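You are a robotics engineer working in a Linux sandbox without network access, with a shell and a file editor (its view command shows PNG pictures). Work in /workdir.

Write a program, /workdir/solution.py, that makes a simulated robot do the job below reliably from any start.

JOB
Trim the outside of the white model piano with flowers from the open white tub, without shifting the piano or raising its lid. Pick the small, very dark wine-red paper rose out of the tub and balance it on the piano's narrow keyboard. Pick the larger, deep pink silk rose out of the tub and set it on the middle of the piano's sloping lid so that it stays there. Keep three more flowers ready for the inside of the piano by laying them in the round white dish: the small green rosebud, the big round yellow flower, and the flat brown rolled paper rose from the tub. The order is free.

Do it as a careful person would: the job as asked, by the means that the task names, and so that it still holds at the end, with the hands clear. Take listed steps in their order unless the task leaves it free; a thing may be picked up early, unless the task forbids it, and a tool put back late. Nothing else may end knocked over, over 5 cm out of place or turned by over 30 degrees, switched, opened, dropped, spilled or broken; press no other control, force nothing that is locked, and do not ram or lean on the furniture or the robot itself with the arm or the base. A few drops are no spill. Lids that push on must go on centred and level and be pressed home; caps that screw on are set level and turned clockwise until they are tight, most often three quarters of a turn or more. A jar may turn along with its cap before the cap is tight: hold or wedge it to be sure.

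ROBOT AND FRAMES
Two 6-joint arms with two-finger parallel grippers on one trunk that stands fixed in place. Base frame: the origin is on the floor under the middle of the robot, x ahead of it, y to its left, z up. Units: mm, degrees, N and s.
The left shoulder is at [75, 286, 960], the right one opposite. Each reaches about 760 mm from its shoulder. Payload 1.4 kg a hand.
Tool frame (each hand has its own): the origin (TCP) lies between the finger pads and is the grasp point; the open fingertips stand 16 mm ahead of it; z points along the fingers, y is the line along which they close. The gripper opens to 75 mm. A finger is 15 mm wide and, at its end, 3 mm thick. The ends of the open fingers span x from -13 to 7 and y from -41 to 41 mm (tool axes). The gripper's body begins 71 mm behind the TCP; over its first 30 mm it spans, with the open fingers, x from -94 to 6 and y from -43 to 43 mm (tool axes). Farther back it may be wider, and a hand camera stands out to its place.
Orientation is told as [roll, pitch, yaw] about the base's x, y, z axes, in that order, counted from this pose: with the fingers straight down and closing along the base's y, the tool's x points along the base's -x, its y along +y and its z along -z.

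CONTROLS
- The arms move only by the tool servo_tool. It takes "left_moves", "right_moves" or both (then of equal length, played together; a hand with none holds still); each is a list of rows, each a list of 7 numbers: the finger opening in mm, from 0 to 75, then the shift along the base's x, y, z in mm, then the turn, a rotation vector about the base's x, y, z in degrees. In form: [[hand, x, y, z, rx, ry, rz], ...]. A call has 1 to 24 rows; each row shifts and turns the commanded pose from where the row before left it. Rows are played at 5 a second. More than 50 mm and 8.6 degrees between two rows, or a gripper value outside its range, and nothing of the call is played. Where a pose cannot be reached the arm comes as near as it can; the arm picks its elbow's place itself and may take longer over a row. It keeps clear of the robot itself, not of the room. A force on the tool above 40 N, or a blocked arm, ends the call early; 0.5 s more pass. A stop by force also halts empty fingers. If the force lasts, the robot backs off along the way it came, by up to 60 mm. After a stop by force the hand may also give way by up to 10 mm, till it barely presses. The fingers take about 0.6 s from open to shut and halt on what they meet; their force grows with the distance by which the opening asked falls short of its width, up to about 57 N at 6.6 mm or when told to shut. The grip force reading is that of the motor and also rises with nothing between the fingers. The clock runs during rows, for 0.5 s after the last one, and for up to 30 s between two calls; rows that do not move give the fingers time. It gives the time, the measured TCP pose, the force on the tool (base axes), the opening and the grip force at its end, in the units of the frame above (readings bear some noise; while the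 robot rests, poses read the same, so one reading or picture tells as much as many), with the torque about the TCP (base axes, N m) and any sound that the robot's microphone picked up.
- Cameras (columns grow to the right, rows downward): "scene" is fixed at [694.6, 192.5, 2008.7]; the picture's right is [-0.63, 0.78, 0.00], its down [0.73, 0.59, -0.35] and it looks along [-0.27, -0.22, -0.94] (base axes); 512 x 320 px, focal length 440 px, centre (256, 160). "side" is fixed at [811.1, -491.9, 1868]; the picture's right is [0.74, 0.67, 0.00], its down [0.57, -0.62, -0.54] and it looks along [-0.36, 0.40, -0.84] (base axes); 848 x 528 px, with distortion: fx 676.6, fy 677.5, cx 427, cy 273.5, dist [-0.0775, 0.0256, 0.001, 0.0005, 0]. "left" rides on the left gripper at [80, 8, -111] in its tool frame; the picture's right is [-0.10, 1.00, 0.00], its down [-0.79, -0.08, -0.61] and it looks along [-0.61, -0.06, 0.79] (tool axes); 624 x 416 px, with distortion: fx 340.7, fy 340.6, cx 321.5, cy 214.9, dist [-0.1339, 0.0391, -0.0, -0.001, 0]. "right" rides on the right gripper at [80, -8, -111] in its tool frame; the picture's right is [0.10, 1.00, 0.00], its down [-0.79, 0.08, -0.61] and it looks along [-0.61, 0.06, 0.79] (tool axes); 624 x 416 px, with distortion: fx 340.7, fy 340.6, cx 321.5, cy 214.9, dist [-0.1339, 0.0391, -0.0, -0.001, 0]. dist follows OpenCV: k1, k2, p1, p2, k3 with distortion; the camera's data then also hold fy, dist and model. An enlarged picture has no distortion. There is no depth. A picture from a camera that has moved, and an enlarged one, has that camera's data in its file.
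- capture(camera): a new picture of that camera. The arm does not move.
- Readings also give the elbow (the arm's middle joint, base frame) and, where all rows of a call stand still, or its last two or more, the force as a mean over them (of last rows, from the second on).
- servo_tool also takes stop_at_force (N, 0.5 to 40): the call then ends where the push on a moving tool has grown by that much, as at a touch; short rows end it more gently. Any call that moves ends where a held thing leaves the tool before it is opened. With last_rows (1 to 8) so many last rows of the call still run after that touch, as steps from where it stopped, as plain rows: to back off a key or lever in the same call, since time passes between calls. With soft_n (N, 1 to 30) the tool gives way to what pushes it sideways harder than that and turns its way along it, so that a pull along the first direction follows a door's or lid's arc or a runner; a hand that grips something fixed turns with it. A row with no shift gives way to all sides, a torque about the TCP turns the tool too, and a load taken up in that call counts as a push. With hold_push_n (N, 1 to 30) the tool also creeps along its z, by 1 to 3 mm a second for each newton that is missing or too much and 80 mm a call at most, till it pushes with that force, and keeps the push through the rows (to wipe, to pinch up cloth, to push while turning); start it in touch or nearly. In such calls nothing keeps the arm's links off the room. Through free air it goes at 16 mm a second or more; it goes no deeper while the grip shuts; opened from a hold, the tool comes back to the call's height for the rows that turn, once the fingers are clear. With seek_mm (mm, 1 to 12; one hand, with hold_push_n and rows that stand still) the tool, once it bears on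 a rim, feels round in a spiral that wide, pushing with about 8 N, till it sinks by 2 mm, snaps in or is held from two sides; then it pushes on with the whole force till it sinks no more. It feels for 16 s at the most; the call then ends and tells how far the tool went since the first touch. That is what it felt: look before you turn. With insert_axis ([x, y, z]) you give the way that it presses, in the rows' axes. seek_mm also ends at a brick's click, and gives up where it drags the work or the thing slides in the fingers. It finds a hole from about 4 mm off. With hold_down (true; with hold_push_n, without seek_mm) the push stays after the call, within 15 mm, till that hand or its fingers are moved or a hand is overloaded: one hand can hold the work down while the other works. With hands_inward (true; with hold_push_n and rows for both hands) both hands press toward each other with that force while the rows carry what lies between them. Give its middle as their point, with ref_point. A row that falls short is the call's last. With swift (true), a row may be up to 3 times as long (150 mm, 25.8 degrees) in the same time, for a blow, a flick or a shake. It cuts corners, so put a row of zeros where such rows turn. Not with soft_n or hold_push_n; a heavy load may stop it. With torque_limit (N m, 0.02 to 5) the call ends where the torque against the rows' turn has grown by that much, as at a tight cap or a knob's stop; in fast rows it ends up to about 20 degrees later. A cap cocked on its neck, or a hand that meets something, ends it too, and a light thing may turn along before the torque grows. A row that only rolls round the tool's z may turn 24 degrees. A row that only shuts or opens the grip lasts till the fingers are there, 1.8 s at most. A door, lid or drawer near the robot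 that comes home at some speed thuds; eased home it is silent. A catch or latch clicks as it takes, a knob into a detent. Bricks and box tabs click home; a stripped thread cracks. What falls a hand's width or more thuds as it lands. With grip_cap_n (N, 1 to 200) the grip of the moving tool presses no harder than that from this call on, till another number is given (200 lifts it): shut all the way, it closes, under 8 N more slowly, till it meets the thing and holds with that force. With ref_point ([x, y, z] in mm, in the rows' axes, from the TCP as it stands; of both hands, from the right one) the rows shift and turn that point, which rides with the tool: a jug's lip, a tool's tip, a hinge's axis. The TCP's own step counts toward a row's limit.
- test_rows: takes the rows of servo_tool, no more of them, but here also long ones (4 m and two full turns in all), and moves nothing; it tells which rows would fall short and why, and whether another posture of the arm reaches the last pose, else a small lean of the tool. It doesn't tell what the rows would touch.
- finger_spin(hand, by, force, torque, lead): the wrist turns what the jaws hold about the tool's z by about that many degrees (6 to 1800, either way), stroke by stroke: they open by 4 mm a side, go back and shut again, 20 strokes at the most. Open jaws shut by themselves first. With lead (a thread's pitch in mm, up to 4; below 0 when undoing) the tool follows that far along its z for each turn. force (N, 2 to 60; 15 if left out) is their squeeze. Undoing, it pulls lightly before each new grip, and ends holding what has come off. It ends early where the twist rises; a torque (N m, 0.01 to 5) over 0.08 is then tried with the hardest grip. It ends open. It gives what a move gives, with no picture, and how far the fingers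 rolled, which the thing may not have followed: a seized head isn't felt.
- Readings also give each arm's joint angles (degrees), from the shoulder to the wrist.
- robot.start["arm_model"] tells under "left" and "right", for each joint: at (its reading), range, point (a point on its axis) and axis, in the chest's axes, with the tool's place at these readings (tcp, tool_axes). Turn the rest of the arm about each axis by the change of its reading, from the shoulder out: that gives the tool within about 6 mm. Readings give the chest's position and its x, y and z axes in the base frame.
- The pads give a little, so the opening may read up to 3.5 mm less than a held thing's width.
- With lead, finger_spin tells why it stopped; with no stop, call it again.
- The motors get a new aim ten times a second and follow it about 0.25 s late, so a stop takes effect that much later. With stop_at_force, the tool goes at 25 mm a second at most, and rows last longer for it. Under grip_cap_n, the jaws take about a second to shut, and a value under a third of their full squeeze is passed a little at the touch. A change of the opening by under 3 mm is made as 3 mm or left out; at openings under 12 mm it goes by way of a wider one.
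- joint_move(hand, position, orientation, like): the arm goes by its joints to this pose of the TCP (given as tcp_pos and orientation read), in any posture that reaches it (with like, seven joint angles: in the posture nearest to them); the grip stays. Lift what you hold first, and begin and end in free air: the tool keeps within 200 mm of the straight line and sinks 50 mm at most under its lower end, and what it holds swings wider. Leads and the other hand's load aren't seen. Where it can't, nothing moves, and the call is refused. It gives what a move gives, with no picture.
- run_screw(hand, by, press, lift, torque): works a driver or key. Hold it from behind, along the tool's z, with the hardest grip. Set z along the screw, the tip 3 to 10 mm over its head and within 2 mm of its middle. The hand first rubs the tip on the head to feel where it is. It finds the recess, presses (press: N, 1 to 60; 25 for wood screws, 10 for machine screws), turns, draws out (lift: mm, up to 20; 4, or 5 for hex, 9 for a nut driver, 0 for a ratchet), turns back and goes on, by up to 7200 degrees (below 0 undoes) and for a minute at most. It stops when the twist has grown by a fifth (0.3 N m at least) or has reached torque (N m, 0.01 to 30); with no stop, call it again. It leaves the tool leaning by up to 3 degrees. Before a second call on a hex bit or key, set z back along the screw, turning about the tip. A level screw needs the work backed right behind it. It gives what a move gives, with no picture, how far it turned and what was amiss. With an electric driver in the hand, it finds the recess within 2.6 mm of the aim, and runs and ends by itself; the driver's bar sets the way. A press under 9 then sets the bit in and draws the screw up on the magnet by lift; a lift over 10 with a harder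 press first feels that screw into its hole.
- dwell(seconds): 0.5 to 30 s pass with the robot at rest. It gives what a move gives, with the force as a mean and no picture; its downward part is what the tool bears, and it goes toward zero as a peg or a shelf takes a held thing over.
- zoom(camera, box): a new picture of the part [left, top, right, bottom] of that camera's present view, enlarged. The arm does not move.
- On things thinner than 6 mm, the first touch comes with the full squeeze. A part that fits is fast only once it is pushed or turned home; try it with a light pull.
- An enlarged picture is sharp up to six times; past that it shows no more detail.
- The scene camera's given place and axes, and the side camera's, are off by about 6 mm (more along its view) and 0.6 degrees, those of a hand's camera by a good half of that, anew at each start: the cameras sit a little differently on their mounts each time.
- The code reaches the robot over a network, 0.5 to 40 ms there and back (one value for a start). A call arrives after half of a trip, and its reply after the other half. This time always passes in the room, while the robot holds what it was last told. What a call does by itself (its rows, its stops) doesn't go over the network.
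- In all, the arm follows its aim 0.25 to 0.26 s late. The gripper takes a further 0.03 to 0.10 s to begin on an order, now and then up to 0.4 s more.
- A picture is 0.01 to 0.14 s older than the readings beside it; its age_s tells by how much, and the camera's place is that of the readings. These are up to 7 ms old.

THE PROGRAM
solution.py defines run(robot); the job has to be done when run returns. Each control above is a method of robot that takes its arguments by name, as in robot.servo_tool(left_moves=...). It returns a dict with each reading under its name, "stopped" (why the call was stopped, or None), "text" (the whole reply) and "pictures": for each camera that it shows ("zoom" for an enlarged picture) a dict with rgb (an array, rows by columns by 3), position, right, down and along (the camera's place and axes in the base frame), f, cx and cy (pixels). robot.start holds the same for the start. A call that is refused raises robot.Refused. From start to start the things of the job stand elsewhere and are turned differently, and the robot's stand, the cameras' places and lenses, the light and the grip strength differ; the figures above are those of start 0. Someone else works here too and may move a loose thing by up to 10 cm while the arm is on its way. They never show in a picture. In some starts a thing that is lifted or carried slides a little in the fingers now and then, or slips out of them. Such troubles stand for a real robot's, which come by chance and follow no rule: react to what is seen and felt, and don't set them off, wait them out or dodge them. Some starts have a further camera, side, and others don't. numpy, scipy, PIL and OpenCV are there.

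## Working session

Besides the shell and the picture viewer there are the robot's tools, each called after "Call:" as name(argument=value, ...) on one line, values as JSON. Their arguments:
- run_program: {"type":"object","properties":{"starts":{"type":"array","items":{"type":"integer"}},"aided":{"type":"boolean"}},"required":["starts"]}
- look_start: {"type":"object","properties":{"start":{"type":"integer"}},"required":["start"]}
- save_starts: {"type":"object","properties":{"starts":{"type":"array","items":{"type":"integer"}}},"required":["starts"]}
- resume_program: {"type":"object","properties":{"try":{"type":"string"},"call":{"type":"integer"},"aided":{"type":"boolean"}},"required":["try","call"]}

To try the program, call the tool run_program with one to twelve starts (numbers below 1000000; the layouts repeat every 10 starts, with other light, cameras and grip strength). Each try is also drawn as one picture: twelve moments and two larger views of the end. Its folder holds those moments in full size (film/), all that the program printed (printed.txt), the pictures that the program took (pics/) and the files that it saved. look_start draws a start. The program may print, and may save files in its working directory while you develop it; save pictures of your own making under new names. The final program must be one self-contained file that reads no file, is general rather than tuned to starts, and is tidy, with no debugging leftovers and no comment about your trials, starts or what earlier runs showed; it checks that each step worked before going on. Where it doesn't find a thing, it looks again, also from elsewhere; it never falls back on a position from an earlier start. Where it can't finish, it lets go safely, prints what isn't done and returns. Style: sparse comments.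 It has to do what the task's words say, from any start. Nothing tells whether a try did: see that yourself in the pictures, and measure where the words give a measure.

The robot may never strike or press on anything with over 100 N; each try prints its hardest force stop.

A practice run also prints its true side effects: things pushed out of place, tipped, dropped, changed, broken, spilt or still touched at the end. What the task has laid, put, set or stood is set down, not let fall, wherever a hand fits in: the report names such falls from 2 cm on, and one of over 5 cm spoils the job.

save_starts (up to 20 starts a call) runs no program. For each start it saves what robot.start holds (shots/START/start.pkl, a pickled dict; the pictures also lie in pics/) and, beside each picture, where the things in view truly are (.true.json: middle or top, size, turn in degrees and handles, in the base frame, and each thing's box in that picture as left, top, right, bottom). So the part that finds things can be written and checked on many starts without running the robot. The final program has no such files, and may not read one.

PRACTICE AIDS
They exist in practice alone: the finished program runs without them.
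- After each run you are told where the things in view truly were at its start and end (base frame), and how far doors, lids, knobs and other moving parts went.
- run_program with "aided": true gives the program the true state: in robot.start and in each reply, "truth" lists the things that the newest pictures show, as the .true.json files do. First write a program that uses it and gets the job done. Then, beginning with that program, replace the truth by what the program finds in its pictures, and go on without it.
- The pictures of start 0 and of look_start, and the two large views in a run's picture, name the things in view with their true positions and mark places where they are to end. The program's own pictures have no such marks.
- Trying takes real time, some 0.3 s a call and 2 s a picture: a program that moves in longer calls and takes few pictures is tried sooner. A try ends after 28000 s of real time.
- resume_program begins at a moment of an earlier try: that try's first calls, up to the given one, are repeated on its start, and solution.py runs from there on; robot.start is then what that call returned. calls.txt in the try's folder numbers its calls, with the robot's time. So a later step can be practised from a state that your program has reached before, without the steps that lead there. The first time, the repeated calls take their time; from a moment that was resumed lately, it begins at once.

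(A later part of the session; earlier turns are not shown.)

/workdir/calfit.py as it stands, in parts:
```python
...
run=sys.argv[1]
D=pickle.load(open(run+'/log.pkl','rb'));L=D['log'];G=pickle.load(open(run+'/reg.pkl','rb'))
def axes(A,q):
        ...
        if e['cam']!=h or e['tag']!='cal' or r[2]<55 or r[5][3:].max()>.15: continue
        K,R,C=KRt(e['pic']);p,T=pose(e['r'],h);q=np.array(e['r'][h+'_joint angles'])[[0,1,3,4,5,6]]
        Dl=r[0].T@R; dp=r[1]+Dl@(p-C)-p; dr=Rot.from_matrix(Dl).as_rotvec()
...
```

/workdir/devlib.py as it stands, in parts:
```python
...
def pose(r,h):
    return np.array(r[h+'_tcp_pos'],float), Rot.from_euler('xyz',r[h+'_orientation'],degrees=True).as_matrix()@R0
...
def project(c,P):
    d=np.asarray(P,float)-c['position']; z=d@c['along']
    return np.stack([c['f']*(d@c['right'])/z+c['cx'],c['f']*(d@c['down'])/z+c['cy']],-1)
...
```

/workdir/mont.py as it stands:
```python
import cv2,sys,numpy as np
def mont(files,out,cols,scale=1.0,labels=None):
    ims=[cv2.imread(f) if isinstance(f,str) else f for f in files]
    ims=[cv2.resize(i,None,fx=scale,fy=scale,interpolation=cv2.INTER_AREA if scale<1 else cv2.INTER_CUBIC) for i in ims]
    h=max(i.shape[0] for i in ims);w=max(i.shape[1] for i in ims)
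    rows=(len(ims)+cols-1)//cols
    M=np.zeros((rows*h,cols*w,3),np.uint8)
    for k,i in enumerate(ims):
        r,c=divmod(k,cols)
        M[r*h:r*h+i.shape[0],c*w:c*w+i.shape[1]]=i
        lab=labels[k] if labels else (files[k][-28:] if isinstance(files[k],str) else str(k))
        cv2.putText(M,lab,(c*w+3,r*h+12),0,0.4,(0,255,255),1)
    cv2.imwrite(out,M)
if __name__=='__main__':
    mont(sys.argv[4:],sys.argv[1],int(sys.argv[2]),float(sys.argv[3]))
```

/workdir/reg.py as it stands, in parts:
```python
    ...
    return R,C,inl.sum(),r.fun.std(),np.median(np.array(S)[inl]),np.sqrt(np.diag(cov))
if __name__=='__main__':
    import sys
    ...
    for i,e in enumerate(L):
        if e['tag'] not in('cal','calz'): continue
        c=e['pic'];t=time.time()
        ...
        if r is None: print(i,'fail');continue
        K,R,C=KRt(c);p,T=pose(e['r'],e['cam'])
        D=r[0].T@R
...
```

View /workdir/v/a.png

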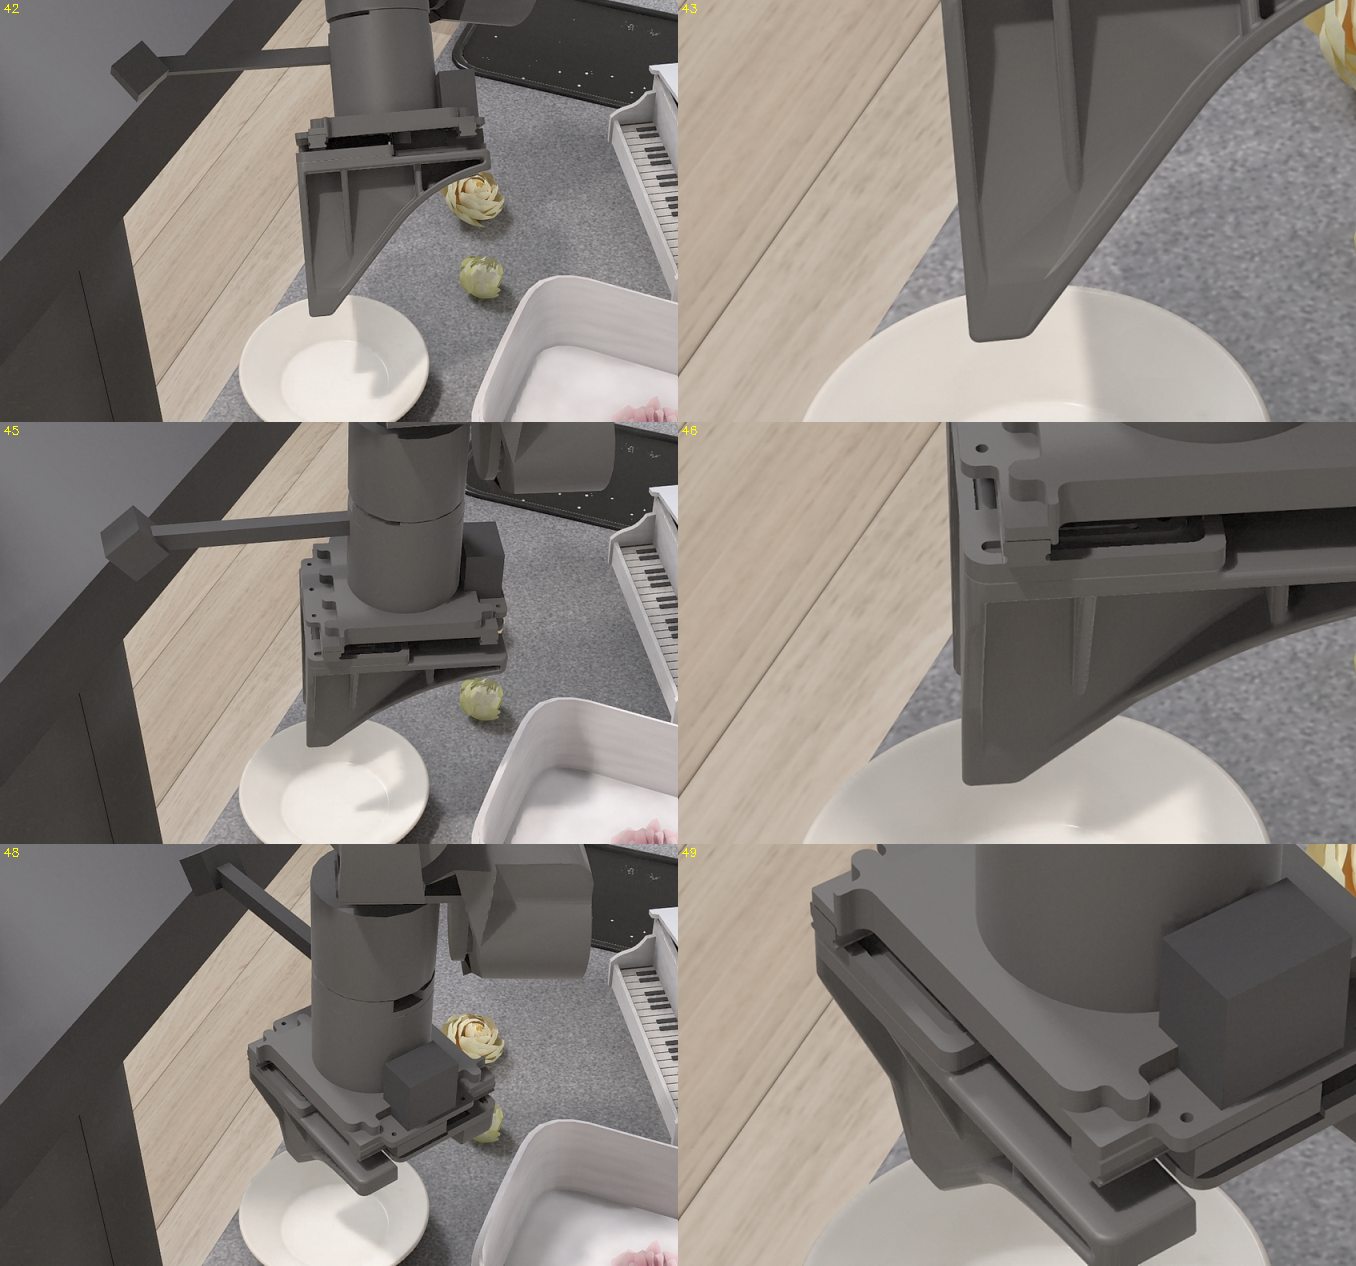

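View /workdir/v/b.png

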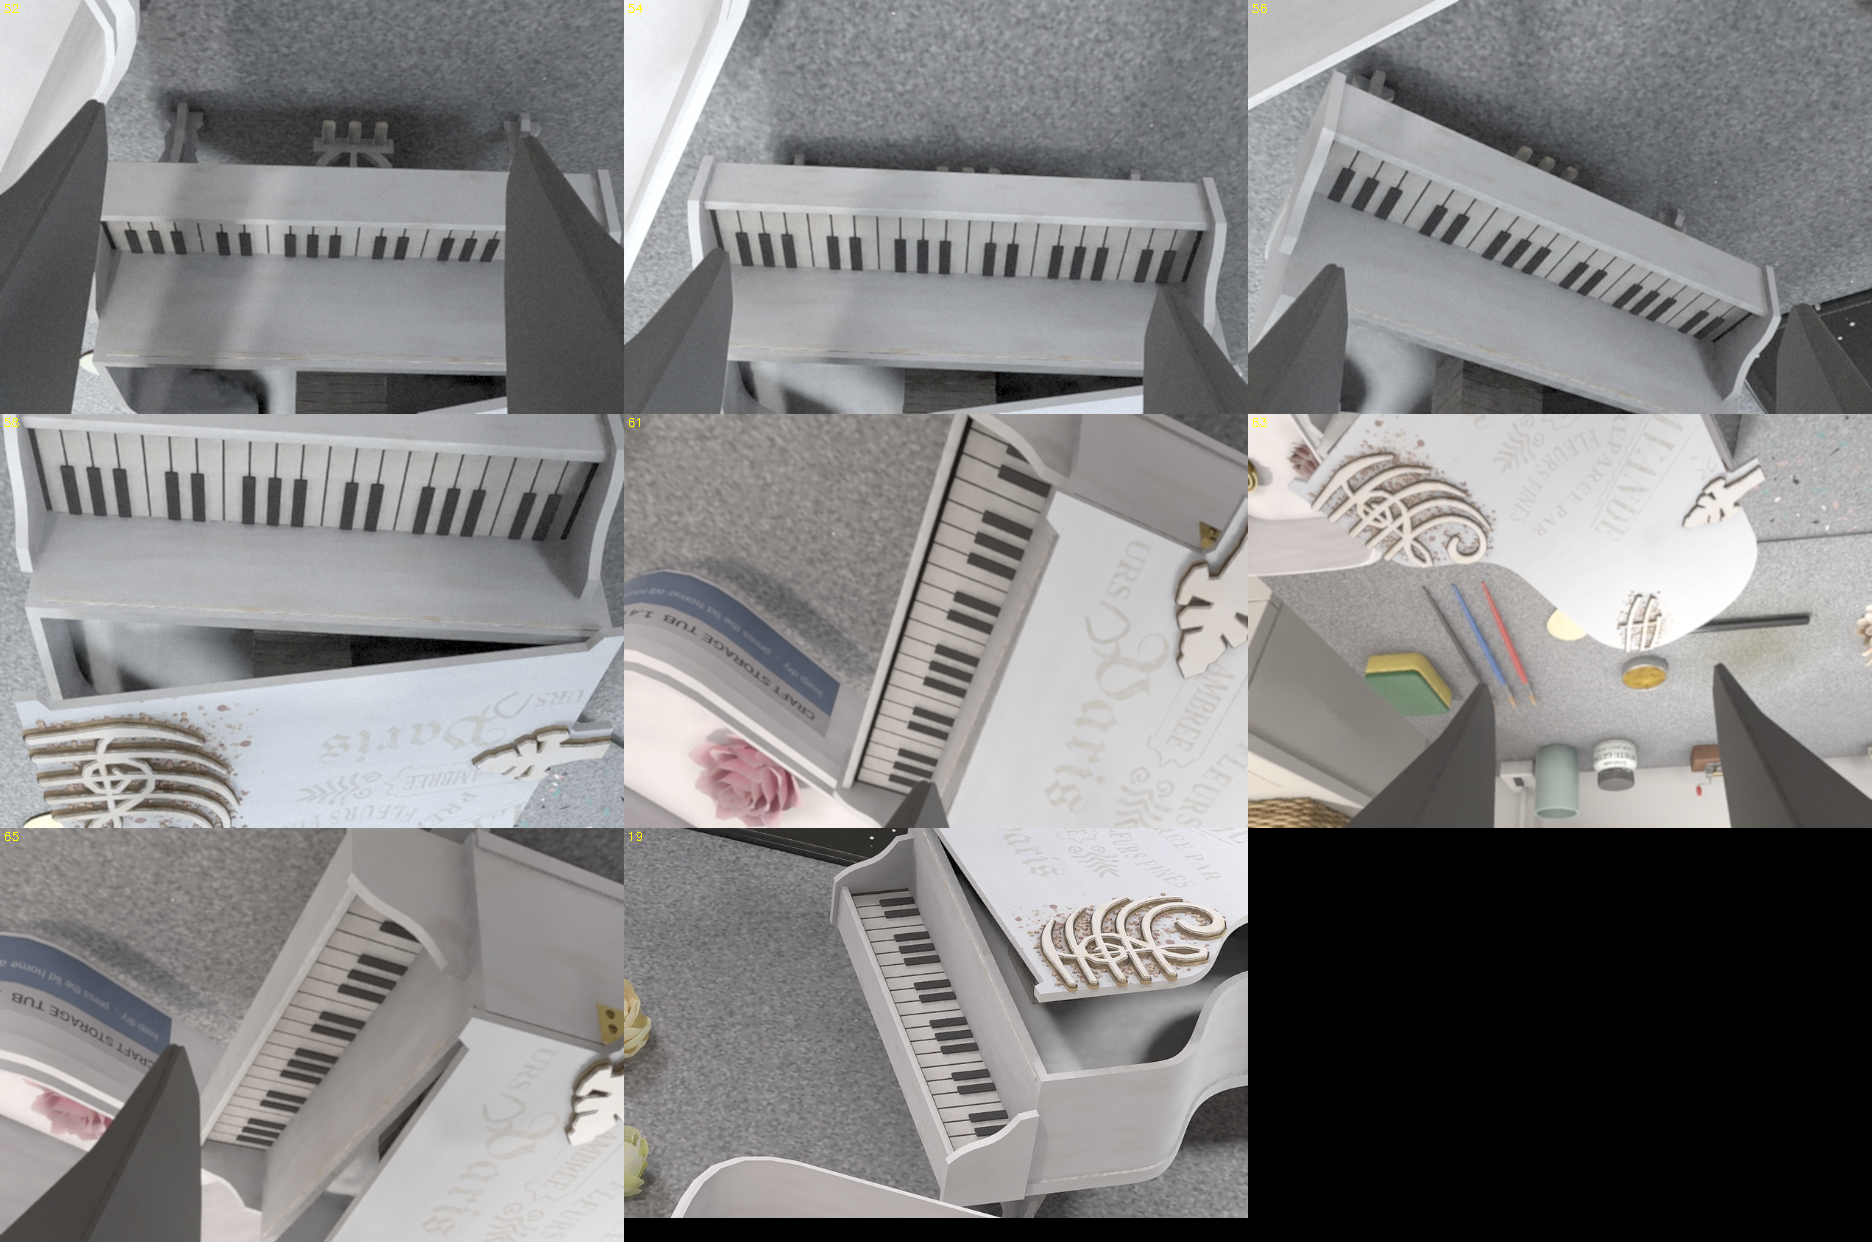

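```bash
cd /workdir; sed -i "s/K,R,C=KRt(c);p,T=pose(e\['r'\],e\['cam'\])/K,R,C=KRt(c);p,T=pose(e['r'],e['cam']) if e['cam']!='side' else (np.array([450.,0,760]),np.eye(3))/; s/not in('cal','calz')/not in('cal','calz','obj') or e['cam']=='scene' or (e['tag']=='obj' and e['cam']!='side')/" reg.py; python3 reg.py runs/004_start2 | cut -c1-140
```

```text
17 side [450.   0. 760.] n 569 rms 0.15 ncc 0.73 dp [-2.3  4.2 -9. ] dr [ 0.1 -0.1  0.7] tool [ 0.1 -0.1  0.7] sd 0.09
19 side [450.   0. 760.] n 107 rms 0.04 ncc 0.99 dp [-2.1  3.9 -8.7] dr [ 0.  -0.1  0.6] tool [ 0.  -0.1  0.6] sd 0.20
21 side [450.   0. 760.] n 412 rms 0.09 ncc 0.97 dp [-2.2  5.  -9.4] dr [-0.  -0.1  0.6] tool [-0.  -0.1  0.6] sd 0.07
23 side [450.   0. 760.] n 107 rms 0.08 ncc 0.87 dp [-2.2  3.7 -8.6] dr [ 0.1 -0.1  0.6] tool [ 0.1 -0.1  0.6] sd 0.16
28 right [ 329.  -123.2  902.2] n 235 rms 0.08 ncc 0.73 dp [ 0.9 -7.5 -3.9] dr [-0.5  2.5 -3. ] tool [1.  2.5 2.9] sd 0.04
29 right [ 328.4 -123.3  833. ] n 163 rms 0.08 ncc 0.82 dp [ 1.6 -6.3 -2.5] dr [-1.   2.3 -2.9] tool [1.  2.3 2.9] sd 0.04
31 right [ 328.4 -123.7  832.5] n 169 rms 0.09 ncc 0.80 dp [ 1.3 -6.3 -2.4] dr [-1.   2.3 -2.9] tool [1.  2.3 2.9] sd 0.04
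33 right [ 329.4 -123.1  832.3] n 181 rms 0.08 ncc 0.81 dp [ 1.7 -6.2 -2.4] dr [-1.   2.2 -2.9] tool [1.  2.2 2.9] sd 0.04
35 right [ 329.4 -122.6  832.4] n 185 rms 0.06 ncc 0.80 dp [ 1.9 -6.7 -2.4] dr [-0.9  2.3 -3. ] tool [0.9 2.3 3. ] sd 0.03
37 right [ 329.7 -122.8  832.4] n 193 rms 0.08 ncc 0.79 dp [ 1.8 -6.2 -2.5] dr [-1.   2.2 -2.9] tool [1.  2.2 2.9] sd 0.03
39 right [ 329.4 -122.2  832.7] n 159 rms 0.07 ncc 0.81 dp [ 1.6 -6.6 -2.6] dr [-0.9  2.3 -3. ] tool [0.9 2.3 3. ] sd 0.03
41 right [ 328.8 -121.6  861.4] n 99 rms 0.11 ncc 0.78 dp [  4.2 -10.   -5. ] dr [-0.5 -0.2 -2.7] tool [0.5 2.  1.9] sd 0.07
44 right [ 330.  -120.9  857.9] n 249 rms 0.11 ncc 0.71 dp [-1.4 -5.8 -2.9] dr [-1.3  2.3 -2.9] tool [-0.1  2.6  2.9] sd 0.05
47 right [ 329.5 -120.9  858.7] n 150 rms 0.08 ncc 0.83 dp [ 2.5 -7.  -3.1] dr [-0.9  2.3 -2.9] tool [1.8 1.7 2.9] sd 0.05
50 right [349.6 -60.4 901.6] n 329 rms 0.09 ncc 0.77 dp [-0.1 -8.2 -4.5] dr [-1.1  2.6 -3. ] tool [0.7 2.8 3. ] sd 0.04
51 right [407.6   2.2 872.5] n 186 rms 0.07 ncc 0.83 dp [-0.6 -9.1 -7.5] dr [-0.7  3.1 -2.5] tool [0.2 3.1 2.7] sd 0.05
53 right [430.1  21.1 924.6] n 192 rms 0.10 ncc 0.82 dp [-2.5 -6.  -6.3] dr [-1.2  2.7 -2.6] tool [0.4 3.  2.6] sd 0.06
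55 right [440.6 -19.2 924.4] n 257 rms 0.10 ncc 0.72 dp [-5.6 -5.7 -7.6] dr [-1.1  3.7 -2.3] tool [-1.5  2.8  3.2] sd 0.04
57 right [479.9  42.8 963.2] n 167 rms 0.14 ncc 0.62 dp [-1.2 -6.6 -9.2] dr [-0.5  3.4 -2.2] tool [0.1 3.2 2.6] sd 0.08
59 left [399.7 201.9 963.1] n 598 rms 0.11 ncc 0.77 dp [-3.8 -0.4 -4.7] dr [0.1 0.3 2.1] tool [-0.1  0.3 -2.1] sd 0.03
60 left [468.  134.1 952.5] n 298 rms 0.12 ncc 0.71 dp [-3.2  0.6 -6.1] dr [-0.1  0.7  2.1] tool [-0.1  0.6 -2.1] sd 0.05
62 left [ 540.2  118.6 1003.6] n 228 rms 0.13 ncc 0.59 dp [-3.6 -0.3 -6.9] dr [-0.4  0.5  1.6] tool [-0.4  0.5 -1.6] sd 0.10
64 left [422.1 120.4 897.2] n 265 rms 0.08 ncc 0.79 dp [-2.  -0.2 -6. ] dr [-0.1  0.8  1.9] tool [-0.3  0.7 -2. ] sd 0.03
```

```bash
mkdir -p /workdir/src; cd /workdir/src; cat > 10_base.py <<'E'
"""Trims the model piano with two roses and lays three more flowers in the dish.

The hand cameras are located by matching the table's grain against a top view from the scene
camera, which corrects the arms' readings. Units are mm and degrees, in the base frame.
"""
from dataclasses import dataclass, replace

import cv2
import numpy as np
from scipy.ndimage import distance_transform_edt, map_coordinates
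from scipy.optimize import least_squares
from scipy.spatial.transform import Rotation

UP = np.array([0.0, 0.0, 1.0])
FINGERS_DOWN = np.diag([-1.0, 1.0, -1.0])
HANDS = ("right", "left")


class Trouble(Exception):
    """A step did not work."""


def norm(v):
    return np.linalg.norm(v, axis=-1)


def turn(vector):
    return Rotation.from_rotvec(vector, degrees=True).as_matrix()


def turn_vector(matrix):
    return Rotation.from_matrix(matrix).as_rotvec(degrees=True)


def attitude(yaw, tilt=0.0, roll=0.0):
    """Tool axes with the fingertips swung forward by tilt, heading along yaw."""
    return turn([0, 0, yaw]) @ turn([0, -tilt, 0]) @ turn([roll, 0, 0]) @ FINGERS_DOWN


def lifted(xy, z):
    xy = np.asarray(xy, float)[..., :2]
    return np.concatenate([xy, np.broadcast_to(z, xy.shape[:-1])[..., None]], -1)


def blur(image, sigma):
    return cv2.GaussianBlur(image, (0, 0), sigma)


@dataclass
class Pose:
    p: np.ndarray
    R: np.ndarray

    def __call__(self, points):
        return np.asarray(points, float) @ self.R.T + self.p

    def __matmul__(self, other):
        return Pose(self(other.p), self.R @ other.R)

    def local(self, points):
        return (np.asarray(points, float) - self.p) @ self.R

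    def inverse(self):
        return Pose(-self.p @ self.R, self.R.T)

    def shifted(self, shift):
        return Pose(self.p + shift, self.R)

    def moved(self, step):
        return Pose(self.p + step[:3], turn(step[3:]) @ self.R)

    def step_to(self, other):
        return np.r_[other.p - self.p, turn_vector(other.R @ self.R.T)]


@dataclass
class View:
    """A picture without distortion, with the pose of its camera."""
    rgb: np.ndarray
    f: float
    centre: np.ndarray
    pose: Pose

    @staticmethod
    def of(picture):
        axes = Rotation.from_matrix(np.array([picture[k] for k in ("right", "down", "along")]).T)
        return View(picture["rgb"], picture["f"], np.array([picture["cx"], picture["cy"]]) - 0.5,
                    Pose(np.array(picture["position"], float), axes.as_matrix()))

    @property
    def size(self):
        return np.array(self.rgb.shape[1::-1])

    def project(self, points):
        q = self.pose.local(points)
        return self.f * q[..., :2] / np.maximum(q[..., 2:], 1.0) + self.centre

    def sees(self, points, margin=0):
        uv = self.project(points)
        return ((uv >= margin) & (uv <= self.size - 1 - margin)).all(-1)

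    def rays(self, uv):
        return lifted((np.asarray(uv) - self.centre) / self.f, 1.0) @ self.pose.R.T

    def hit(self, uv, z):
        rays = self.rays(uv)
        return self.pose.p + rays * ((z - self.pose.p[2]) / np.minimum(rays[..., 2:], -1e-3))

    def scale(self, point):
        """Pixels per mm at a point."""
        return self.f / self.pose.local(point)[..., 2]

    def top_view(self, grid, z, image=None):
        """The picture laid on the level z, and where that is valid."""
        image = self.rgb if image is None else image
        lens = np.array([[self.f, 0, self.centre[0]], [0, self.f, self.centre[1]], [0, 0, 1]])
        plane = np.c_[[0, grid.cell, 0], [grid.cell, 0, 0], lifted(grid.origin, z) - self.pose.p]
        warp = lens @ self.pose.R.T @ plane
        how = dict(dsize=grid.shape[::-1], flags=cv2.INTER_LINEAR | cv2.WARP_INVERSE_MAP)
        valid = cv2.warpPerspective(np.full(image.shape[:2], 255, np.uint8), warp, **how) == 255
        rows, cols = np.ogrid[:grid.shape[0], :grid.shape[1]]
        valid &= warp[2, 0] * cols + warp[2, 1] * rows + warp[2, 2] > 0
        return cv2.warpPerspective(image, warp, **how), valid


@dataclass
class Grid:
    """A raster on a level: rows run along x, columns along y."""
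    origin: np.ndarray
    shape: tuple
    cell: float

    @staticmethod
    def over(low, high, cell):
        low = np.asarray(low, float)
        return Grid(low, tuple(int(n) for n in np.ceil((high - low) / cell)), cell)

    def index(self, points):
        return (np.asarray(points)[..., :2] - self.origin) / self.cell

    def point(self, index):
        return self.origin + np.asarray(index) * self.cell

    def points(self):
        return self.point(np.moveaxis(np.indices(self.shape), 0, -1))

    def fill(self, outline):
        mask = np.zeros(self.shape, np.uint8)
        cv2.fillPoly(mask, [np.int32(self.index(outline)[:, ::-1] * 16)], 1, shift=4)
        return mask


E
cat > 20_chain.py <<'E'
class Chain:
    """Kinematics of one arm, in terms of its readings."""
    JOINTS = [0, 1, 3, 4, 5, 6]

    def __init__(self, start, hand):
        model = {k: np.array(v) for k, v in start["arm_model"][hand].items()}
        chest = Pose(np.array(start["chest position"]), np.array(start["chest axes"]).T)
        self.rest, self.limits = model["at"][self.JOINTS], model["range"][self.JOINTS]
        self.points = chest(model["point"][self.JOINTS])
        axes = model["axis"][self.JOINTS] @ chest.R.T
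        self.axes = axes / norm(axes)[:, None]
        self.tool = chest @ Pose(model["tcp"], Rotation.from_matrix(model["tool_axes"].T).as_matrix())

    def forward(self, q):
        """The tool's pose, its change per degree of each joint, and each joint's lever for gravity."""
        shift, rotation, axes, points = np.zeros(3), np.eye(3), [], []
        for axis, point, step in zip(self.axes, self.points, turn(self.axes * (q - self.rest)[:, None])):
            axes.append(rotation @ axis)
            points.append(rotation @ point + shift)
            rotation = rotation @ step
            shift = points[-1] - rotation @ point
        tool, axes, points = Pose(shift, rotation) @ self.tool, np.array(axes), np.array(points)
        jacobian = np.vstack([np.radians(np.cross(axes, tool.p - points)).T, axes.T])
        return tool, jacobian, np.cross(axes, points[-1] - points)[:, 2] / 300

    def solve(self, pose, q=None):
        """Joint angles for a pose, regardless of their limits; None if it is too far."""
        q = np.array(self.rest if q is None else q, float)
        for _ in range(25):
            tool, jacobian, _ = self.forward(q)
            miss = tool.step_to(pose)
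            if norm(miss) < 0.02:
                return q
            step = np.linalg.solve(jacobian.T @ jacobian + 1e-4 * np.eye(6), jacobian.T @ miss)
            q += step * min(1.0, 25 / np.abs(step).max())
            q[2] = max(q[2], 0.0)
        return None

    def leeway(self, q):
        return -np.inf if q is None else min((q - self.limits[:, 0]).min(), (self.limits[:, 1] - q).min())


E
cat > 30_calib.py <<'E'
def grain(image, valid):
    """The fine pattern of a top view, freed from light and shade."""
    weight = valid.astype(np.float32)
    level = np.log(image.astype(np.float32).mean(2) + 8) * weight
    fine, coarse = (blur(level, s) / (blur(weight, s) + 1e-6) for s in (1.0, 3.3))
    detail = (fine - coarse) * weight
    return detail / (np.sqrt(blur(detail ** 2, 4)) + 0.003)


class TableMap:
    """The table's grain as the scene camera shows it."""
    PATCH = 16

    def __init__(self, views, grid, z):
        self.grid, self.z, self.view = grid, z, views[0]
        total, count = np.zeros((2, *grid.shape), np.float32)
        for view in views:
            w, h = view.size
            window, part = self.window(view.hit([[0, 0], [w, 0], [0, h], [w, h]], z))
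            if min(part.shape) > 8:
                image, valid = view.top_view(part, z)
                total[window] += grain(image, valid)
                count[window] += valid
        self.grain = total / np.maximum(count, 1)

    def window(self, points, margin=0):
        index = self.grid.index(points)
        low = np.clip(np.floor(index.min(0)) - margin, 0, self.grid.shape).astype(int)
        high = np.clip(np.ceil(index.max(0)) + margin, 0, self.grid.shape).astype(int)
        return np.s_[low[0]:high[0], low[1]:high[1]], Grid(self.grid.point(low), tuple(high - low), self.grid.cell)

    def match(self, view, search):
        """Pixels of a view and the scene camera's pixels of the same spots on the table."""
        half, reach = self.PATCH, int(search / self.grid.cell)
        spots = view.hit(np.mgrid[0.04:0.97:22j, 0.05:0.8:13j].reshape(2, -1).T * view.size, self.z)
        index = np.unique(np.round(self.grid.index(spots[footprint(view, spots) < 2.8]) / 12) * 12, axis=0)
        index = index[((index > half + reach) & (index < np.array(self.grid.shape) - half - reach)).all(1)]
        if len(index) < 10:
            return None
        window, part = self.window(self.grid.point(index), half + 2)
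        image, valid = view.top_view(part, self.z)
        pattern, pairs = grain(image, valid), []
        for i, j in index.astype(int):
            a, b = i - window[0].start, j - window[1].start
            patch = np.s_[a - half:a + half, b - half:b + half]
            if not valid[patch].all():
                continue
            around = self.grain[i - half - reach:i + half + reach, j - half - reach:j + half + reach]
            score = cv2.matchTemplate(around, pattern[patch], cv2.TM_CCOEFF_NORMED)
            _, best, _, (v, u) = cv2.minMaxLoc(score)
            if best > 0.42 and 0 < min(u, v) and max(u, v) < 2 * reach:
                fine = peak_offset(*score[u - 1:u + 2, v]), peak_offset(*score[u, v - 1:v + 2])
                pairs.append([[i, j], [i + u - reach + fine[0], j + v - reach + fine[1]]])
        if len(pairs) < 10:
            return None
        seen, mapped = np.moveaxis(self.grid.point(pairs), 1, 0)
        _, agree = cv2.findHomography(seen, mapped, cv2.RANSAC, 0.5 + search / 50)
        agree = np.zeros(len(seen), bool) if agree is None else agree.ravel() > 0
        if agree.sum() < 10:
            return None
        return view.project(lifted(seen[agree], self.z)), self.view.project(lifted(mapped[agree], self.z))


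def footprint(view, points):
    """Length on the table that one pixel covers at these points."""
    return norm(points - view.pose.p) ** 2 / np.abs(view.pose.p[2] - points[..., 2]) / view.f


def peak_offset(before, peak, after):
    return 0.5 * (before - after) / np.minimum(before - 2 * peak + after, -1e-9)


class Calibration:
    """Kalman filter for the scene camera's error, the table's height and the errors of the arms.

    An arm's share: joint offsets, sag, its base's pose, the camera's twist, and passing play.
    """
    ROOM = np.array([7, 7, 10, 0.6, 0.6, 0.6, 40])
    ARM = np.array([0.4, 0.5, 0.5, 2.5, 2.5, 2.5, 0.4, 0.4, 1.2, 1.5, 1.5, 1.5, 0.2, 0.2,
                    0.35, 0.35, 0.35, 0.8, 0.8, 0.5, 0.12, 0.12, 0.15])

    def __init__(self, table):
        self.state = np.zeros(7 + 2 * len(self.ARM))
        self.cover = np.diag(np.r_[self.ROOM, self.ARM, self.ARM] ** 2)
        self.guess, self.last, self.free = table, {}, np.arange(7)

    @property
    def table(self):
        return self.guess + self.state[6]

    def share(self, hand):
        return 7 + len(self.ARM) * HANDS.index(hand) + np.arange(len(self.ARM))

    def fading(self, hand, tool):
        step = self.last.get(hand, tool).step_to(tool)
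        return np.exp(-(norm(step[:3]) + 3 * norm(step[3:])) / 150)

    def effects(self, chain, q):
        tool, jacobian, lever = chain.forward(q)
        base_tilt = np.vstack([np.radians(np.cross(np.eye(3)[:2], tool.p - chain.points[0])).T, np.eye(3, 2)])
        return np.hstack([jacobian, (jacobian * lever)[:, 1:4], np.eye(6, 3), base_tilt,
                          np.vstack([np.zeros((3, 3)), tool.R]), np.eye(6)])

    def error(self, hand, chain, q, tool):
        """The step from the tool's read pose to its true one."""
        share = self.state[self.share(hand)]
        share[-6:] *= self.fading(hand, tool)
        return self.effects(chain, q) @ share

    def scene(self, view):
        return replace(view, pose=view.pose.moved(self.state[:6]))

    def update(self, hand, chain, q, tool, view, scene_view, pixels, scene_pixels):
        """Takes in matched pixels; the view's pose is that of its camera in the tool's frame."""
        play, keep = self.share(hand)[-6:], np.ones(len(self.state))
        keep[play] = self.fading(hand, tool)
        state, cover = self.state * keep, self.cover * np.outer(keep, keep)
        cover[play, play] += (1 - keep[play] ** 2 + 0.05) * self.ARM[-6:] ** 2
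        link = np.zeros((13, len(state)))
        link[:6, self.share(hand)], link[6 + self.free, self.free] = self.effects(chain, q), 1
        link = link[:6 + len(self.free)]
        prior, spread = link @ state, link @ cover @ link.T
        whiten = np.linalg.inv(np.linalg.cholesky(spread))

        def misses(x):
            room = np.r_[x[6:], state[len(self.free):7]]
            seen = replace(view, pose=tool.moved(x[:6]) @ view.pose)
            spots = seen.hit(pixels, self.guess + room[6])
            mapped = replace(scene_view, pose=scene_view.pose.moved(room[:6])).hit(scene_pixels, self.guess + room[6])
            noise = 0.15 + 0.2 * footprint(seen, spots)
            return np.r_[whiten @ (x - prior), ((spots - mapped)[:, :2] / noise[:, None]).ravel()]

        fit = least_squares(misses, prior, method="lm")
        if np.sqrt(np.mean(fit.fun[len(prior):] ** 2)) > 1.5 or norm(fit.fun[:len(prior)]) > 9:
            return False
        gain = cover @ link.T @ np.linalg.inv(spread)
        self.state = state + gain @ (fit.x - prior)
        self.cover = cover - gain @ (spread - np.linalg.inv(fit.jac.T @ fit.jac)) @ gain.T
        self.last[hand] = tool
        return True

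    def fix_room(self):
        """From here on the scene camera and the table define the frame."""
        room = self.cover[:, :7]
        self.cover = self.cover - room @ np.linalg.solve(room[:7], room.T)
        self.free = np.arange(0)


E
cd ..; cat > build.sh <<'E'
cd /workdir; cat src/*.py > main.py
E
sh build.sh; cat > off.py <<'E'
import pickle,sys,time,copy
from main import *
from devlib import pose as rpose
def undist(p):
    if 'dist' not in p: return View.of(p)
    K=np.array([[p['f'],0,p['cx']-.5],[0,p['fy'],p['cy']-.5],[0,0,1]]);K2=K.copy();K2[0,0]=K2[1,1]=p['f']*.92
    q=dict(p);q['rgb']=cv2.undistort(p['rgb'],K,np.array(p['dist']),None,K2);q['f']=K2[0,0]
    return View.of(q)
def calib(run,verbose=True,stop=None):
    D=pickle.load(open(run+'/log.pkl','rb'));L=D['log']
    tiles=[View.of(e['pic']) for e in L if e['tag']=='map' and e['box']]
    t=time.time();M=TableMap(tiles,Grid.over([150,-350],np.array([900,500]),.6),760.)
    C=Calibration(760.);ch={h:Chain(D['start'],h) for h in HANDS};views={}
    for rep in range(2):
      for i,e in enumerate(L[:stop]):
        h=e['cam']
        if h not in HANDS: continue
        tool=Pose(*rpose(e['r'],h));q=np.array(e['r'][h+'_joint angles'])[Chain.JOINTS]
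        v=undist(e['pic']);v=replace(v,pose=tool.inverse()@v.pose)
        now=lambda:replace(v,pose=tool.moved(C.error(h,ch[h],q,tool))@v.pose)
        if e['tag']=='cal':
            t=time.time();before=now().pose;saved=copy.deepcopy(C);ok=False;guess=now()
            for s in ((40,4) if h not in C.last else (10,3)):
                g=replace(guess,pose=guess.pose) if rep else guess
                if not rep:
                    # express in map frame
                    sc=C.scene(M.view).pose; g=replace(guess,pose=(M.view.pose@sc.inverse()@guess.pose))
                m=M.match(g,s)
                if m is None: break
                C=copy.deepcopy(saved);ok=C.update(h,ch[h],q,tool,v,tiles[0],*m);guess=now()
            if verbose: print(i,h,ok,0 if m is None else len(m[0]),'innov',np.round(before.step_to(now().pose),2),'room',np.round(C.state[:7],2),round(time.time()-t,2))
        views[i]=now()
      if not rep:
        print('room',np.round(C.state[:7],2),np.round(np.sqrt(np.diag(C.cover))[:7],2))
        C.fix_room();M=TableMap([C.scene(t) for t in tiles],M.grid,C.table)
        if verbose==1: verbose=0
    for i,e in enumerate(L):
        if e['cam']=='scene': views[i]=C.scene(View.of(e['pic']))
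    return D,L,M,C,views
if __name__=='__main__':
    calib(sys.argv[1],2)
E
python3 off.py runs/004_start2 | cut -c1-170
```

```text
28 right True 55 innov [-3.99  3.32  2.22 -0.41  2.49 -2.96] room [-6.95  0.35  0.07  0.25  0.12  0.02  3.09] 0.3
29 right True 11 innov [-1.34 -0.36  4.24 -0.04  0.03  0.11] room [-7.92  0.06  4.76  0.21  0.18 -0.13  5.78] 0.2
31 right True 12 innov [-0.76  1.72 -3.9  -0.29 -1.05 -0.38] room [-10.99   0.28  10.23   0.36  -0.28  -0.64   0.22] 0.21
33 right True 20 innov [ 0.19  2.03  1.22 -0.36  0.02 -0.61] room [-11.72   1.58   2.28   0.2   -0.37  -1.05   4.45] 0.22
35 right True 11 innov [-0.06 -0.04  0.05 -0.    0.   -0.01] room [-11.93   1.1    2.52   0.24  -0.38  -1.06   4.46] 0.21
37 right True 36 innov [ 0.09  0.27  0.42  0.05  0.18 -0.02] room [-11.74  -0.42   1.02   0.31  -0.31  -0.97   5.6 ] 0.21
39 right True 13 innov [-0.03 -0.21 -0.26  0.03 -0.01 -0.01] room [-12.34  -0.7    1.25   0.33  -0.36  -0.96   5.33] 0.21
41 right True 31 innov [ 2.34 -0.37 -4.09 -0.35  1.01  0.13] room [-1.20e+01 -1.06e+00  1.92e+00  4.20e-01 -2.00e-01  1.00e-02  2.77e+00] 0.15
44 right True 0 innov [-0.39  1.09 -0.84 -0.09  0.69 -0.03] room [-10.83   2.18   8.81   0.34  -0.19  -0.21  -1.32] 0.24
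47 right False 11 innov [0. 0. 0. 0. 0. 0.] room [-10.83   2.18   8.81   0.34  -0.19  -0.21  -1.32] 0.21
50 right True 0 innov [ 0.46 -0.7   1.99 -0.05  0.07 -0.08] room [-11.3    2.11   9.26   0.33  -0.2   -0.14  -0.15] 0.21
51 right True 0 innov [ 0.2  -0.08  0.48  0.01  0.07  0.09] room [-11.76   1.46   7.15   0.32  -0.2   -0.17   0.94] 0.15
53 right True 24 innov [-0.99  0.91  0.62  0.09  0.23  0.1 ] room [-11.97   1.42   6.85   0.33  -0.21  -0.33   1.52] 0.21
55 right True 0 innov [-0.88  0.9   0.2  -0.26  0.25  0.1 ] room [-11.85   1.82   9.45   0.33  -0.22  -0.39   0.1 ] 0.17
57 right False 0 innov [0. 0. 0. 0. 0. 0.] room [-11.85   1.82   9.45   0.33  -0.22  -0.39   0.1 ] 0.06
59 left True 44 innov [-3.82  1.    0.8   0.22  0.39  1.19] room [-7.87 -0.93  9.78  0.34 -0.23 -0.95  1.39] 0.34
60 left True 0 innov [-0.52 -0.98 -1.57  0.02  0.16 -0.02] room [-7.72 -0.81  8.93  0.31 -0.23 -0.92  1.06] 0.2
62 left True 0 innov [-0.74 -2.9  -1.55 -0.16 -0.02 -0.26] room [-6.9  -0.73  7.38  0.24 -0.18 -0.85  1.52] 0.13
64 left True 0 innov [0.13 0.23 0.42 0.18 0.12 0.1 ] room [-6.8  -0.77  7.67  0.25 -0.15 -0.82  1.93] 0.16
room [-6.8  -0.77  7.67  0.25 -0.15 -0.82  1.93] [2.65 2.73 2.69 0.15 0.15 0.22 1.94]
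28 right True 53 innov [ 0.83 -1.41  0.32  0.05  0.01 -0.15] room [-6.8  -0.77  7.67  0.25 -0.15 -0.82  1.93] 0.18
29 right True 69 innov [ 0.55  0.45 -0.35 -0.05  0.    0.2 ] room [-6.8  -0.77  7.67  0.25 -0.15 -0.82  1.93] 0.2
31 right True 70 innov [-0.2  -0.04  0.07 -0.02  0.03 -0.01] room [-6.8  -0.77  7.67  0.25 -0.15 -0.82  1.93] 0.19
33 right True 74 innov [ 0.4  -0.07 -0.06  0.02 -0.03  0.01] room [-6.8  -0.77  7.67  0.25 -0.15 -0.82  1.93] 0.19
35 right True 75 innov [ 0.15 -0.32 -0.02  0.02 -0.01 -0.06] room [-6.8  -0.77  7.67  0.25 -0.15 -0.82  1.93] 0.19
37 right True 79 innov [-0.1   0.28 -0.1   0.01 -0.02  0.04] room [-6.8  -0.77  7.67  0.25 -0.15 -0.82  1.93] 0.19
39 right True 69 innov [-0.21 -0.15 -0.01  0.01  0.02 -0.07] room [-6.8  -0.77  7.67  0.25 -0.15 -0.82  1.93] 0.19
41 right True 33 innov [ 0.88 -0.79 -0.99 -0.04  0.11 -0.24] room [-6.8  -0.77  7.67  0.25 -0.15 -0.82  1.93] 0.14
44 right True 64 innov [-0.9   1.31  0.28 -0.01  0.12  0.18] room [-6.8  -0.77  7.67  0.25 -0.15 -0.82  1.93] 0.25
47 right True 59 innov [ 0.44 -1.26 -0.57 -0.13 -0.08  0.12] room [-6.8  -0.77  7.67  0.25 -0.15 -0.82  1.93] 0.2
50 right True 77 innov [ 0.32 -0.1   0.61 -0.03  0.04 -0.21] room [-6.8  -0.77  7.67  0.25 -0.15 -0.82  1.93] 0.22
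51 right True 53 innov [ 0.95  0.07  0.11  0.02 -0.05 -0.01] room [-6.8  -0.77  7.67  0.25 -0.15 -0.82  1.93] 0.17
53 right True 50 innov [-0.9   1.26  0.02 -0.03 -0.    0.23] room [-6.8  -0.77  7.67  0.25 -0.15 -0.82  1.93] 0.2
55 right True 49 innov [-1.09  1.27  0.23 -0.09  0.2   0.09] room [-6.8  -0.77  7.67  0.25 -0.15 -0.82  1.93] 0.18
57 right True 22 innov [ 1.55 -0.14  0.36  0.01 -0.14 -0.17] room [-6.8  -0.77  7.67  0.25 -0.15 -0.82  1.93] 0.16
59 left True 116 innov [-1.29  1.37  0.16 -0.15 -0.2   0.07] room [-6.8  -0.77  7.67  0.25 -0.15 -0.82  1.93] 0.22
60 left True 69 innov [-0.14  0.08  0.01  0.03 -0.07  0.06] room [-6.8  -0.77  7.67  0.25 -0.15 -0.82  1.93] 0.14
62 left True 24 innov [-0.71 -0.68  0.19 -0.13  0.01 -0.3 ] room [-6.8  -0.77  7.67  0.25 -0.15 -0.82  1.93] 0.1
64 left True 72 innov [ 0.5  -0.25 -0.2   0.1   0.03  0.12] room [-6.8  -0.77  7.67  0.25 -0.15 -0.82  1.93] 0.12
```

```bash
cd /workdir; python3 - <<'E'
s=open('off.py').read()
a=s.index("                g=replace(guess");b=s.index("                if m is None")
s=s[:a]+"                if not rep: M=TableMap([C.scene(t) for t in tiles],M.grid,C.table)\n                m=M.match(guess,s)\n"+s[b:]
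s=s.replace("import pickle","import numpy as np;np.set_printoptions(suppress=True,linewidth=160)\nimport pickle",1)
open('off.py','w').write(s)
E
python3 off.py runs/004_start2 | cut -c1-170 | head -21;  python3 off.py runs/003_start0 | cut -c1-170 | awk 'NR%3==1 && NR<52 || /^room/'
```

```text
28 right True 56 innov [-3.91  3.37  2.13 -0.44  2.5  -2.98] room [-7.47  0.1   0.29  0.27  0.08  0.01  2.63] 1.22
29 right True 66 innov [-0.17  0.45  3.75 -0.09 -0.13 -0.02] room [-10.07  -0.56  -0.05   0.22  -0.05  -0.23   7.29] 1.11
31 right True 63 innov [-0.07  0.21 -0.33 -0.03 -0.03 -0.09] room [-11.    -0.74   0.79   0.26  -0.14  -0.28   6.66] 1.12
33 right True 72 innov [ 0.25  0.06  0.18  0.   -0.07  0.  ] room [-12.    -1.99  -0.19   0.31  -0.2   -0.25   7.25] 1.12
35 right True 74 innov [ 0.07 -0.18 -0.01 -0.   -0.02 -0.06] room [-12.13  -2.34  -0.04   0.34  -0.2   -0.24   7.23] 1.12
37 right True 76 innov [-0.08  0.29 -0.1   0.01 -0.03  0.01] room [-12.52  -2.77  -0.42   0.36  -0.23  -0.26   7.35] 1.12
39 right True 66 innov [-0.08 -0.17 -0.14  0.02  0.02 -0.07] room [-13.04  -2.63  -0.7    0.35  -0.27  -0.27   7.3 ] 1.11
41 right True 33 innov [ 0.5   1.13 -3.95 -0.02  0.04 -0.27] room [-13.13  -1.02  -0.7    0.38  -0.24  -0.14   5.77] 1.02
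44 right True 62 innov [-0.62  1.69 -0.47 -0.17  0.33  0.02] room [-12.54   1.85   8.45   0.34  -0.31  -0.3    1.7 ] 1.15
47 right True 56 innov [ 0.54 -0.51 -1.12 -0.19 -0.25  0.11] room [-12.32   2.93  10.18   0.32  -0.32  -0.29   0.28] 1.12
50 right True 76 innov [-0.33  0.16  1.43 -0.06  0.04 -0.15] room [-12.29   2.72   9.9    0.31  -0.31  -0.27   1.35] 1.12
51 right True 55 innov [ 0.31 -0.3   0.21  0.03  0.04  0.1 ] room [-12.55   2.45   8.04   0.29  -0.3   -0.3    2.16] 1.07
53 right True 49 innov [-1.81  2.46  0.68 -0.22  0.04  0.01] room [-12.64   1.09   4.73   0.34  -0.28  -0.46   3.03] 1.11
55 right True 48 innov [-1.57  0.79  0.31 -0.09  0.25  0.04] room [-12.82   1.62   7.78   0.34  -0.29  -0.53   1.96] 1.07
57 right True 18 innov [ 1.29 -0.76 -0.1  -0.03 -0.19 -0.03] room [-12.98   1.19   7.26   0.33  -0.29  -0.43   1.61] 1.05
59 left True 115 innov [-4.32  0.21  0.79  0.19  0.24  1.12] room [-8.26 -0.97  7.77  0.32 -0.28 -1.01  2.63] 1.22
60 left True 68 innov [ 0.07 -0.9  -1.54  0.08  0.28 -0.03] room [-7.96 -0.82  6.76  0.3  -0.27 -1.    2.14] 0.89
62 left True 23 innov [-1.06 -2.19 -0.22 -0.28 -0.01 -0.24] room [-7.85 -1.57  5.89  0.28 -0.27 -0.92  3.  ] 0.74
64 left True 71 innov [0.53 0.09 0.55 0.18 0.1  0.1 ] room [-7.96 -1.56  6.28  0.29 -0.25 -0.89  3.66] 0.76
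room [-7.96 -1.56  6.28  0.29 -0.25 -0.89  3.66] [2.12 2.24 2.51 0.11 0.11 0.21 1.89]
28 right True 52 innov [ 0.29 -0.95  0.31  0.06 -0.02 -0.14] room [-7.96 -1.56  6.28  0.29 -0.25 -0.89  3.66] 0.12
16 right True 37 innov [ 2.15 -0.62 -1.37  1.2  -1.27  0.97] room [ 2.26  0.56 -3.01 -0.42 -0.04  0.04  0.37] 1.46
22 right True 90 innov [ 1.25 -1.35 -1.59 -0.26  0.04  0.08] room [ 4.91  2.62 -4.67 -0.44  0.11  0.37 -1.67] 1.32
28 right True 39 innov [-0.47  0.52 -0.19 -0.08 -0.03  0.02] room [ 4.14  2.62 -4.01 -0.42  0.11  0.46 -1.1 ] 1.24
34 right True 16 innov [-0.02  0.18 -0.09 -0.03 -0.02 -0.  ] room [ 3.81  0.81 -3.89 -0.42  0.12  0.21  0.1 ] 1.05
40 right False 0 innov [0. 0. 0. 0. 0. 0.] room [ 3.43  0.98 -4.22 -0.42  0.11  0.29 -0.19] 0.54
46 right True 23 innov [-0.85  0.57  0.33  0.05 -0.04  0.16] room [ 2.76  0.28 -4.05 -0.45  0.11  0.11  0.32] 1.04
52 right True 14 innov [-0.17  0.19  0.03  0.08  0.09 -0.35] room [ 2.54  0.61 -4.12 -0.45  0.11  0.16  0.24] 0.99
58 right True 65 innov [-0.82  1.72  0.36  0.16 -0.    0.33] room [ 1.98 -0.24 -7.5  -0.47  0.14  0.17  1.21] 0.97
64 right True 73 innov [ 0.2  -0.27  0.18  0.11  0.02 -0.16] room [ 1.62 -0.26 -8.84 -0.45  0.14  0.18  1.25] 0.8
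70 left True 110 innov [ 0.21 -0.13  0.47  0.03 -0.04  0.01] room [ 5.61 -2.9  -8.72 -0.48  0.13 -0.17  1.53] 0.84
76 left True 16 innov [ 0.7  -0.22  0.57  0.11 -0.17 -0.09] room [ 7.39 -4.32 -8.57 -0.47  0.11 -0.39  1.06] 0.78
82 left True 20 innov [-0.59  0.24 -0.09  0.12  0.05 -0.17] room [ 7.95 -4.64 -7.96 -0.48  0.11 -0.42  1.41] 0.79
88 left True 11 innov [-0.39 -1.86 -0.07  0.05  0.03 -0.1 ] room [ 8.06 -4.27 -6.38 -0.48  0.1  -0.4   1.36] 0.76
94 left False 0 innov [0. 0. 0. 0. 0. 0.] room [ 8.06 -4.27 -6.38 -0.48  0.1  -0.4   1.36] 0.37
100 left False 0 innov [0. 0. 0. 0. 0. 0.] room [ 8.36 -4.87 -6.52 -0.47  0.1  -0.44  1.41] 0.35
106 left True 75 innov [-1.22  0.82 -0.43  0.02 -0.1  -0.1 ] room [ 8.42 -4.95 -6.26 -0.47  0.09 -0.46  1.21] 0.85
112 left True 110 innov [-0.16 -1.2  -1.62 -0.3  -0.36 -0.14] room [ 8.78 -5.23 -6.68 -0.47  0.09 -0.46  0.35] 0.83
room [ 8.7  -5.24 -6.89 -0.46  0.08 -0.46  0.18] [1.68 2.31 2.15 0.04 0.04 0.17 1.64]
```

```bash
cd /workdir; cat > meas.py <<'E'
from off import *
import os
if not os.path.exists('m4.pkl'):
    D,L,M,C,V=calib('runs/004_start2',0)
    # side camera
    for i,e in enumerate(L):
        if e['cam']=='side' and e['box']: V[i]=View.of(e['pic'])
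    v=V[21];x=np.zeros(6)
    for s in (30,4,3):
        P=[];U=[]
        for i in (19,21,23):
            g=replace(V[i],pose=V[i].pose.moved(x));m=M.match(g,s)
            if m is not None: U.append((V[i],m[0],M.view.hit(m[1],M.z)))
        x=least_squares(lambda x:np.concatenate([(replace(v,pose=v.pose.moved(x)).hit(u,M.z)-p)[:,:2].ravel() for v,u,p in U]),x).x
    print('side',x)
    for i,e in enumerate(L):
        if e['cam']=='side' and e['box']: V[i]=replace(V[i],pose=V[i].pose.moved(x))
    pickle.dump((L,V,C.table,C,D['start']),open('m4.pkl','wb'))
L,V,TZ,C,ST=pickle.load(open('m4.pkl','rb'))
def plane(v,O,ex,ey,xr,yr,k=6,grid=10,gam=.6):
    xs=np.arange(xr[0],xr[1],1/k);ys=np.arange(yr[0],yr[1],1/k)
    X,Y=np.meshgrid(xs,ys);uv=v.project(O+X[...,None]*ex+Y[...,None]*ey).astype('f4')
    im=cv2.remap(v.rgb,uv[...,0],uv[...,1],cv2.INTER_CUBIC)
    im=(255*(im[...,::-1]/255.)**gam).astype('u1').copy()
    if grid:
        for x in range(int(np.ceil(xr[0]/grid))*grid,xr[1],grid):
            for y in range(int(np.ceil(yr[0]/grid))*grid,yr[1],grid): cv2.drawMarker(im,(int((x-xr[0])*k),int((y-yr[0])*k)),(0,0,255),cv2.MARKER_CROSS,5 if x and y else 11)
    return im
def tri(obs):
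    A=np.zeros((3,3));b=np.zeros(3)
    for i,uv in obs:
        d=V[i].rays(np.array(uv,float));d/=norm(d);Pm=np.eye(3)-np.outer(d,d);A+=Pm;b+=Pm@V[i].pose.p
    P=np.linalg.solve(A,b)
    return P,[np.round(norm(V[i].project(P)-uv),1) for i,uv in obs]
E
python3 - <<'E'
from meas import *
from mont import mont
print(TZ)
R=turn([0,0,-60]);O=np.array([481.,49,TZ+61])
ids=[54,56,58,61,19,18]
mont([plane(V[i],O,R[:,0],R[:,1],(-85,85),(-25,25),5) for i in ids],'v/a.png',2,1,list(map(str,ids)))
E
```

```text
room [-7.96 -1.56  6.28  0.29 -0.25 -0.89  3.66] [2.12 2.24 2.51 0.11 0.11 0.21 1.89]
side [-11.13797528   0.48302729  -1.70446426   0.00833525  -0.18436442  -0.35523158]
763.6633780591104
```

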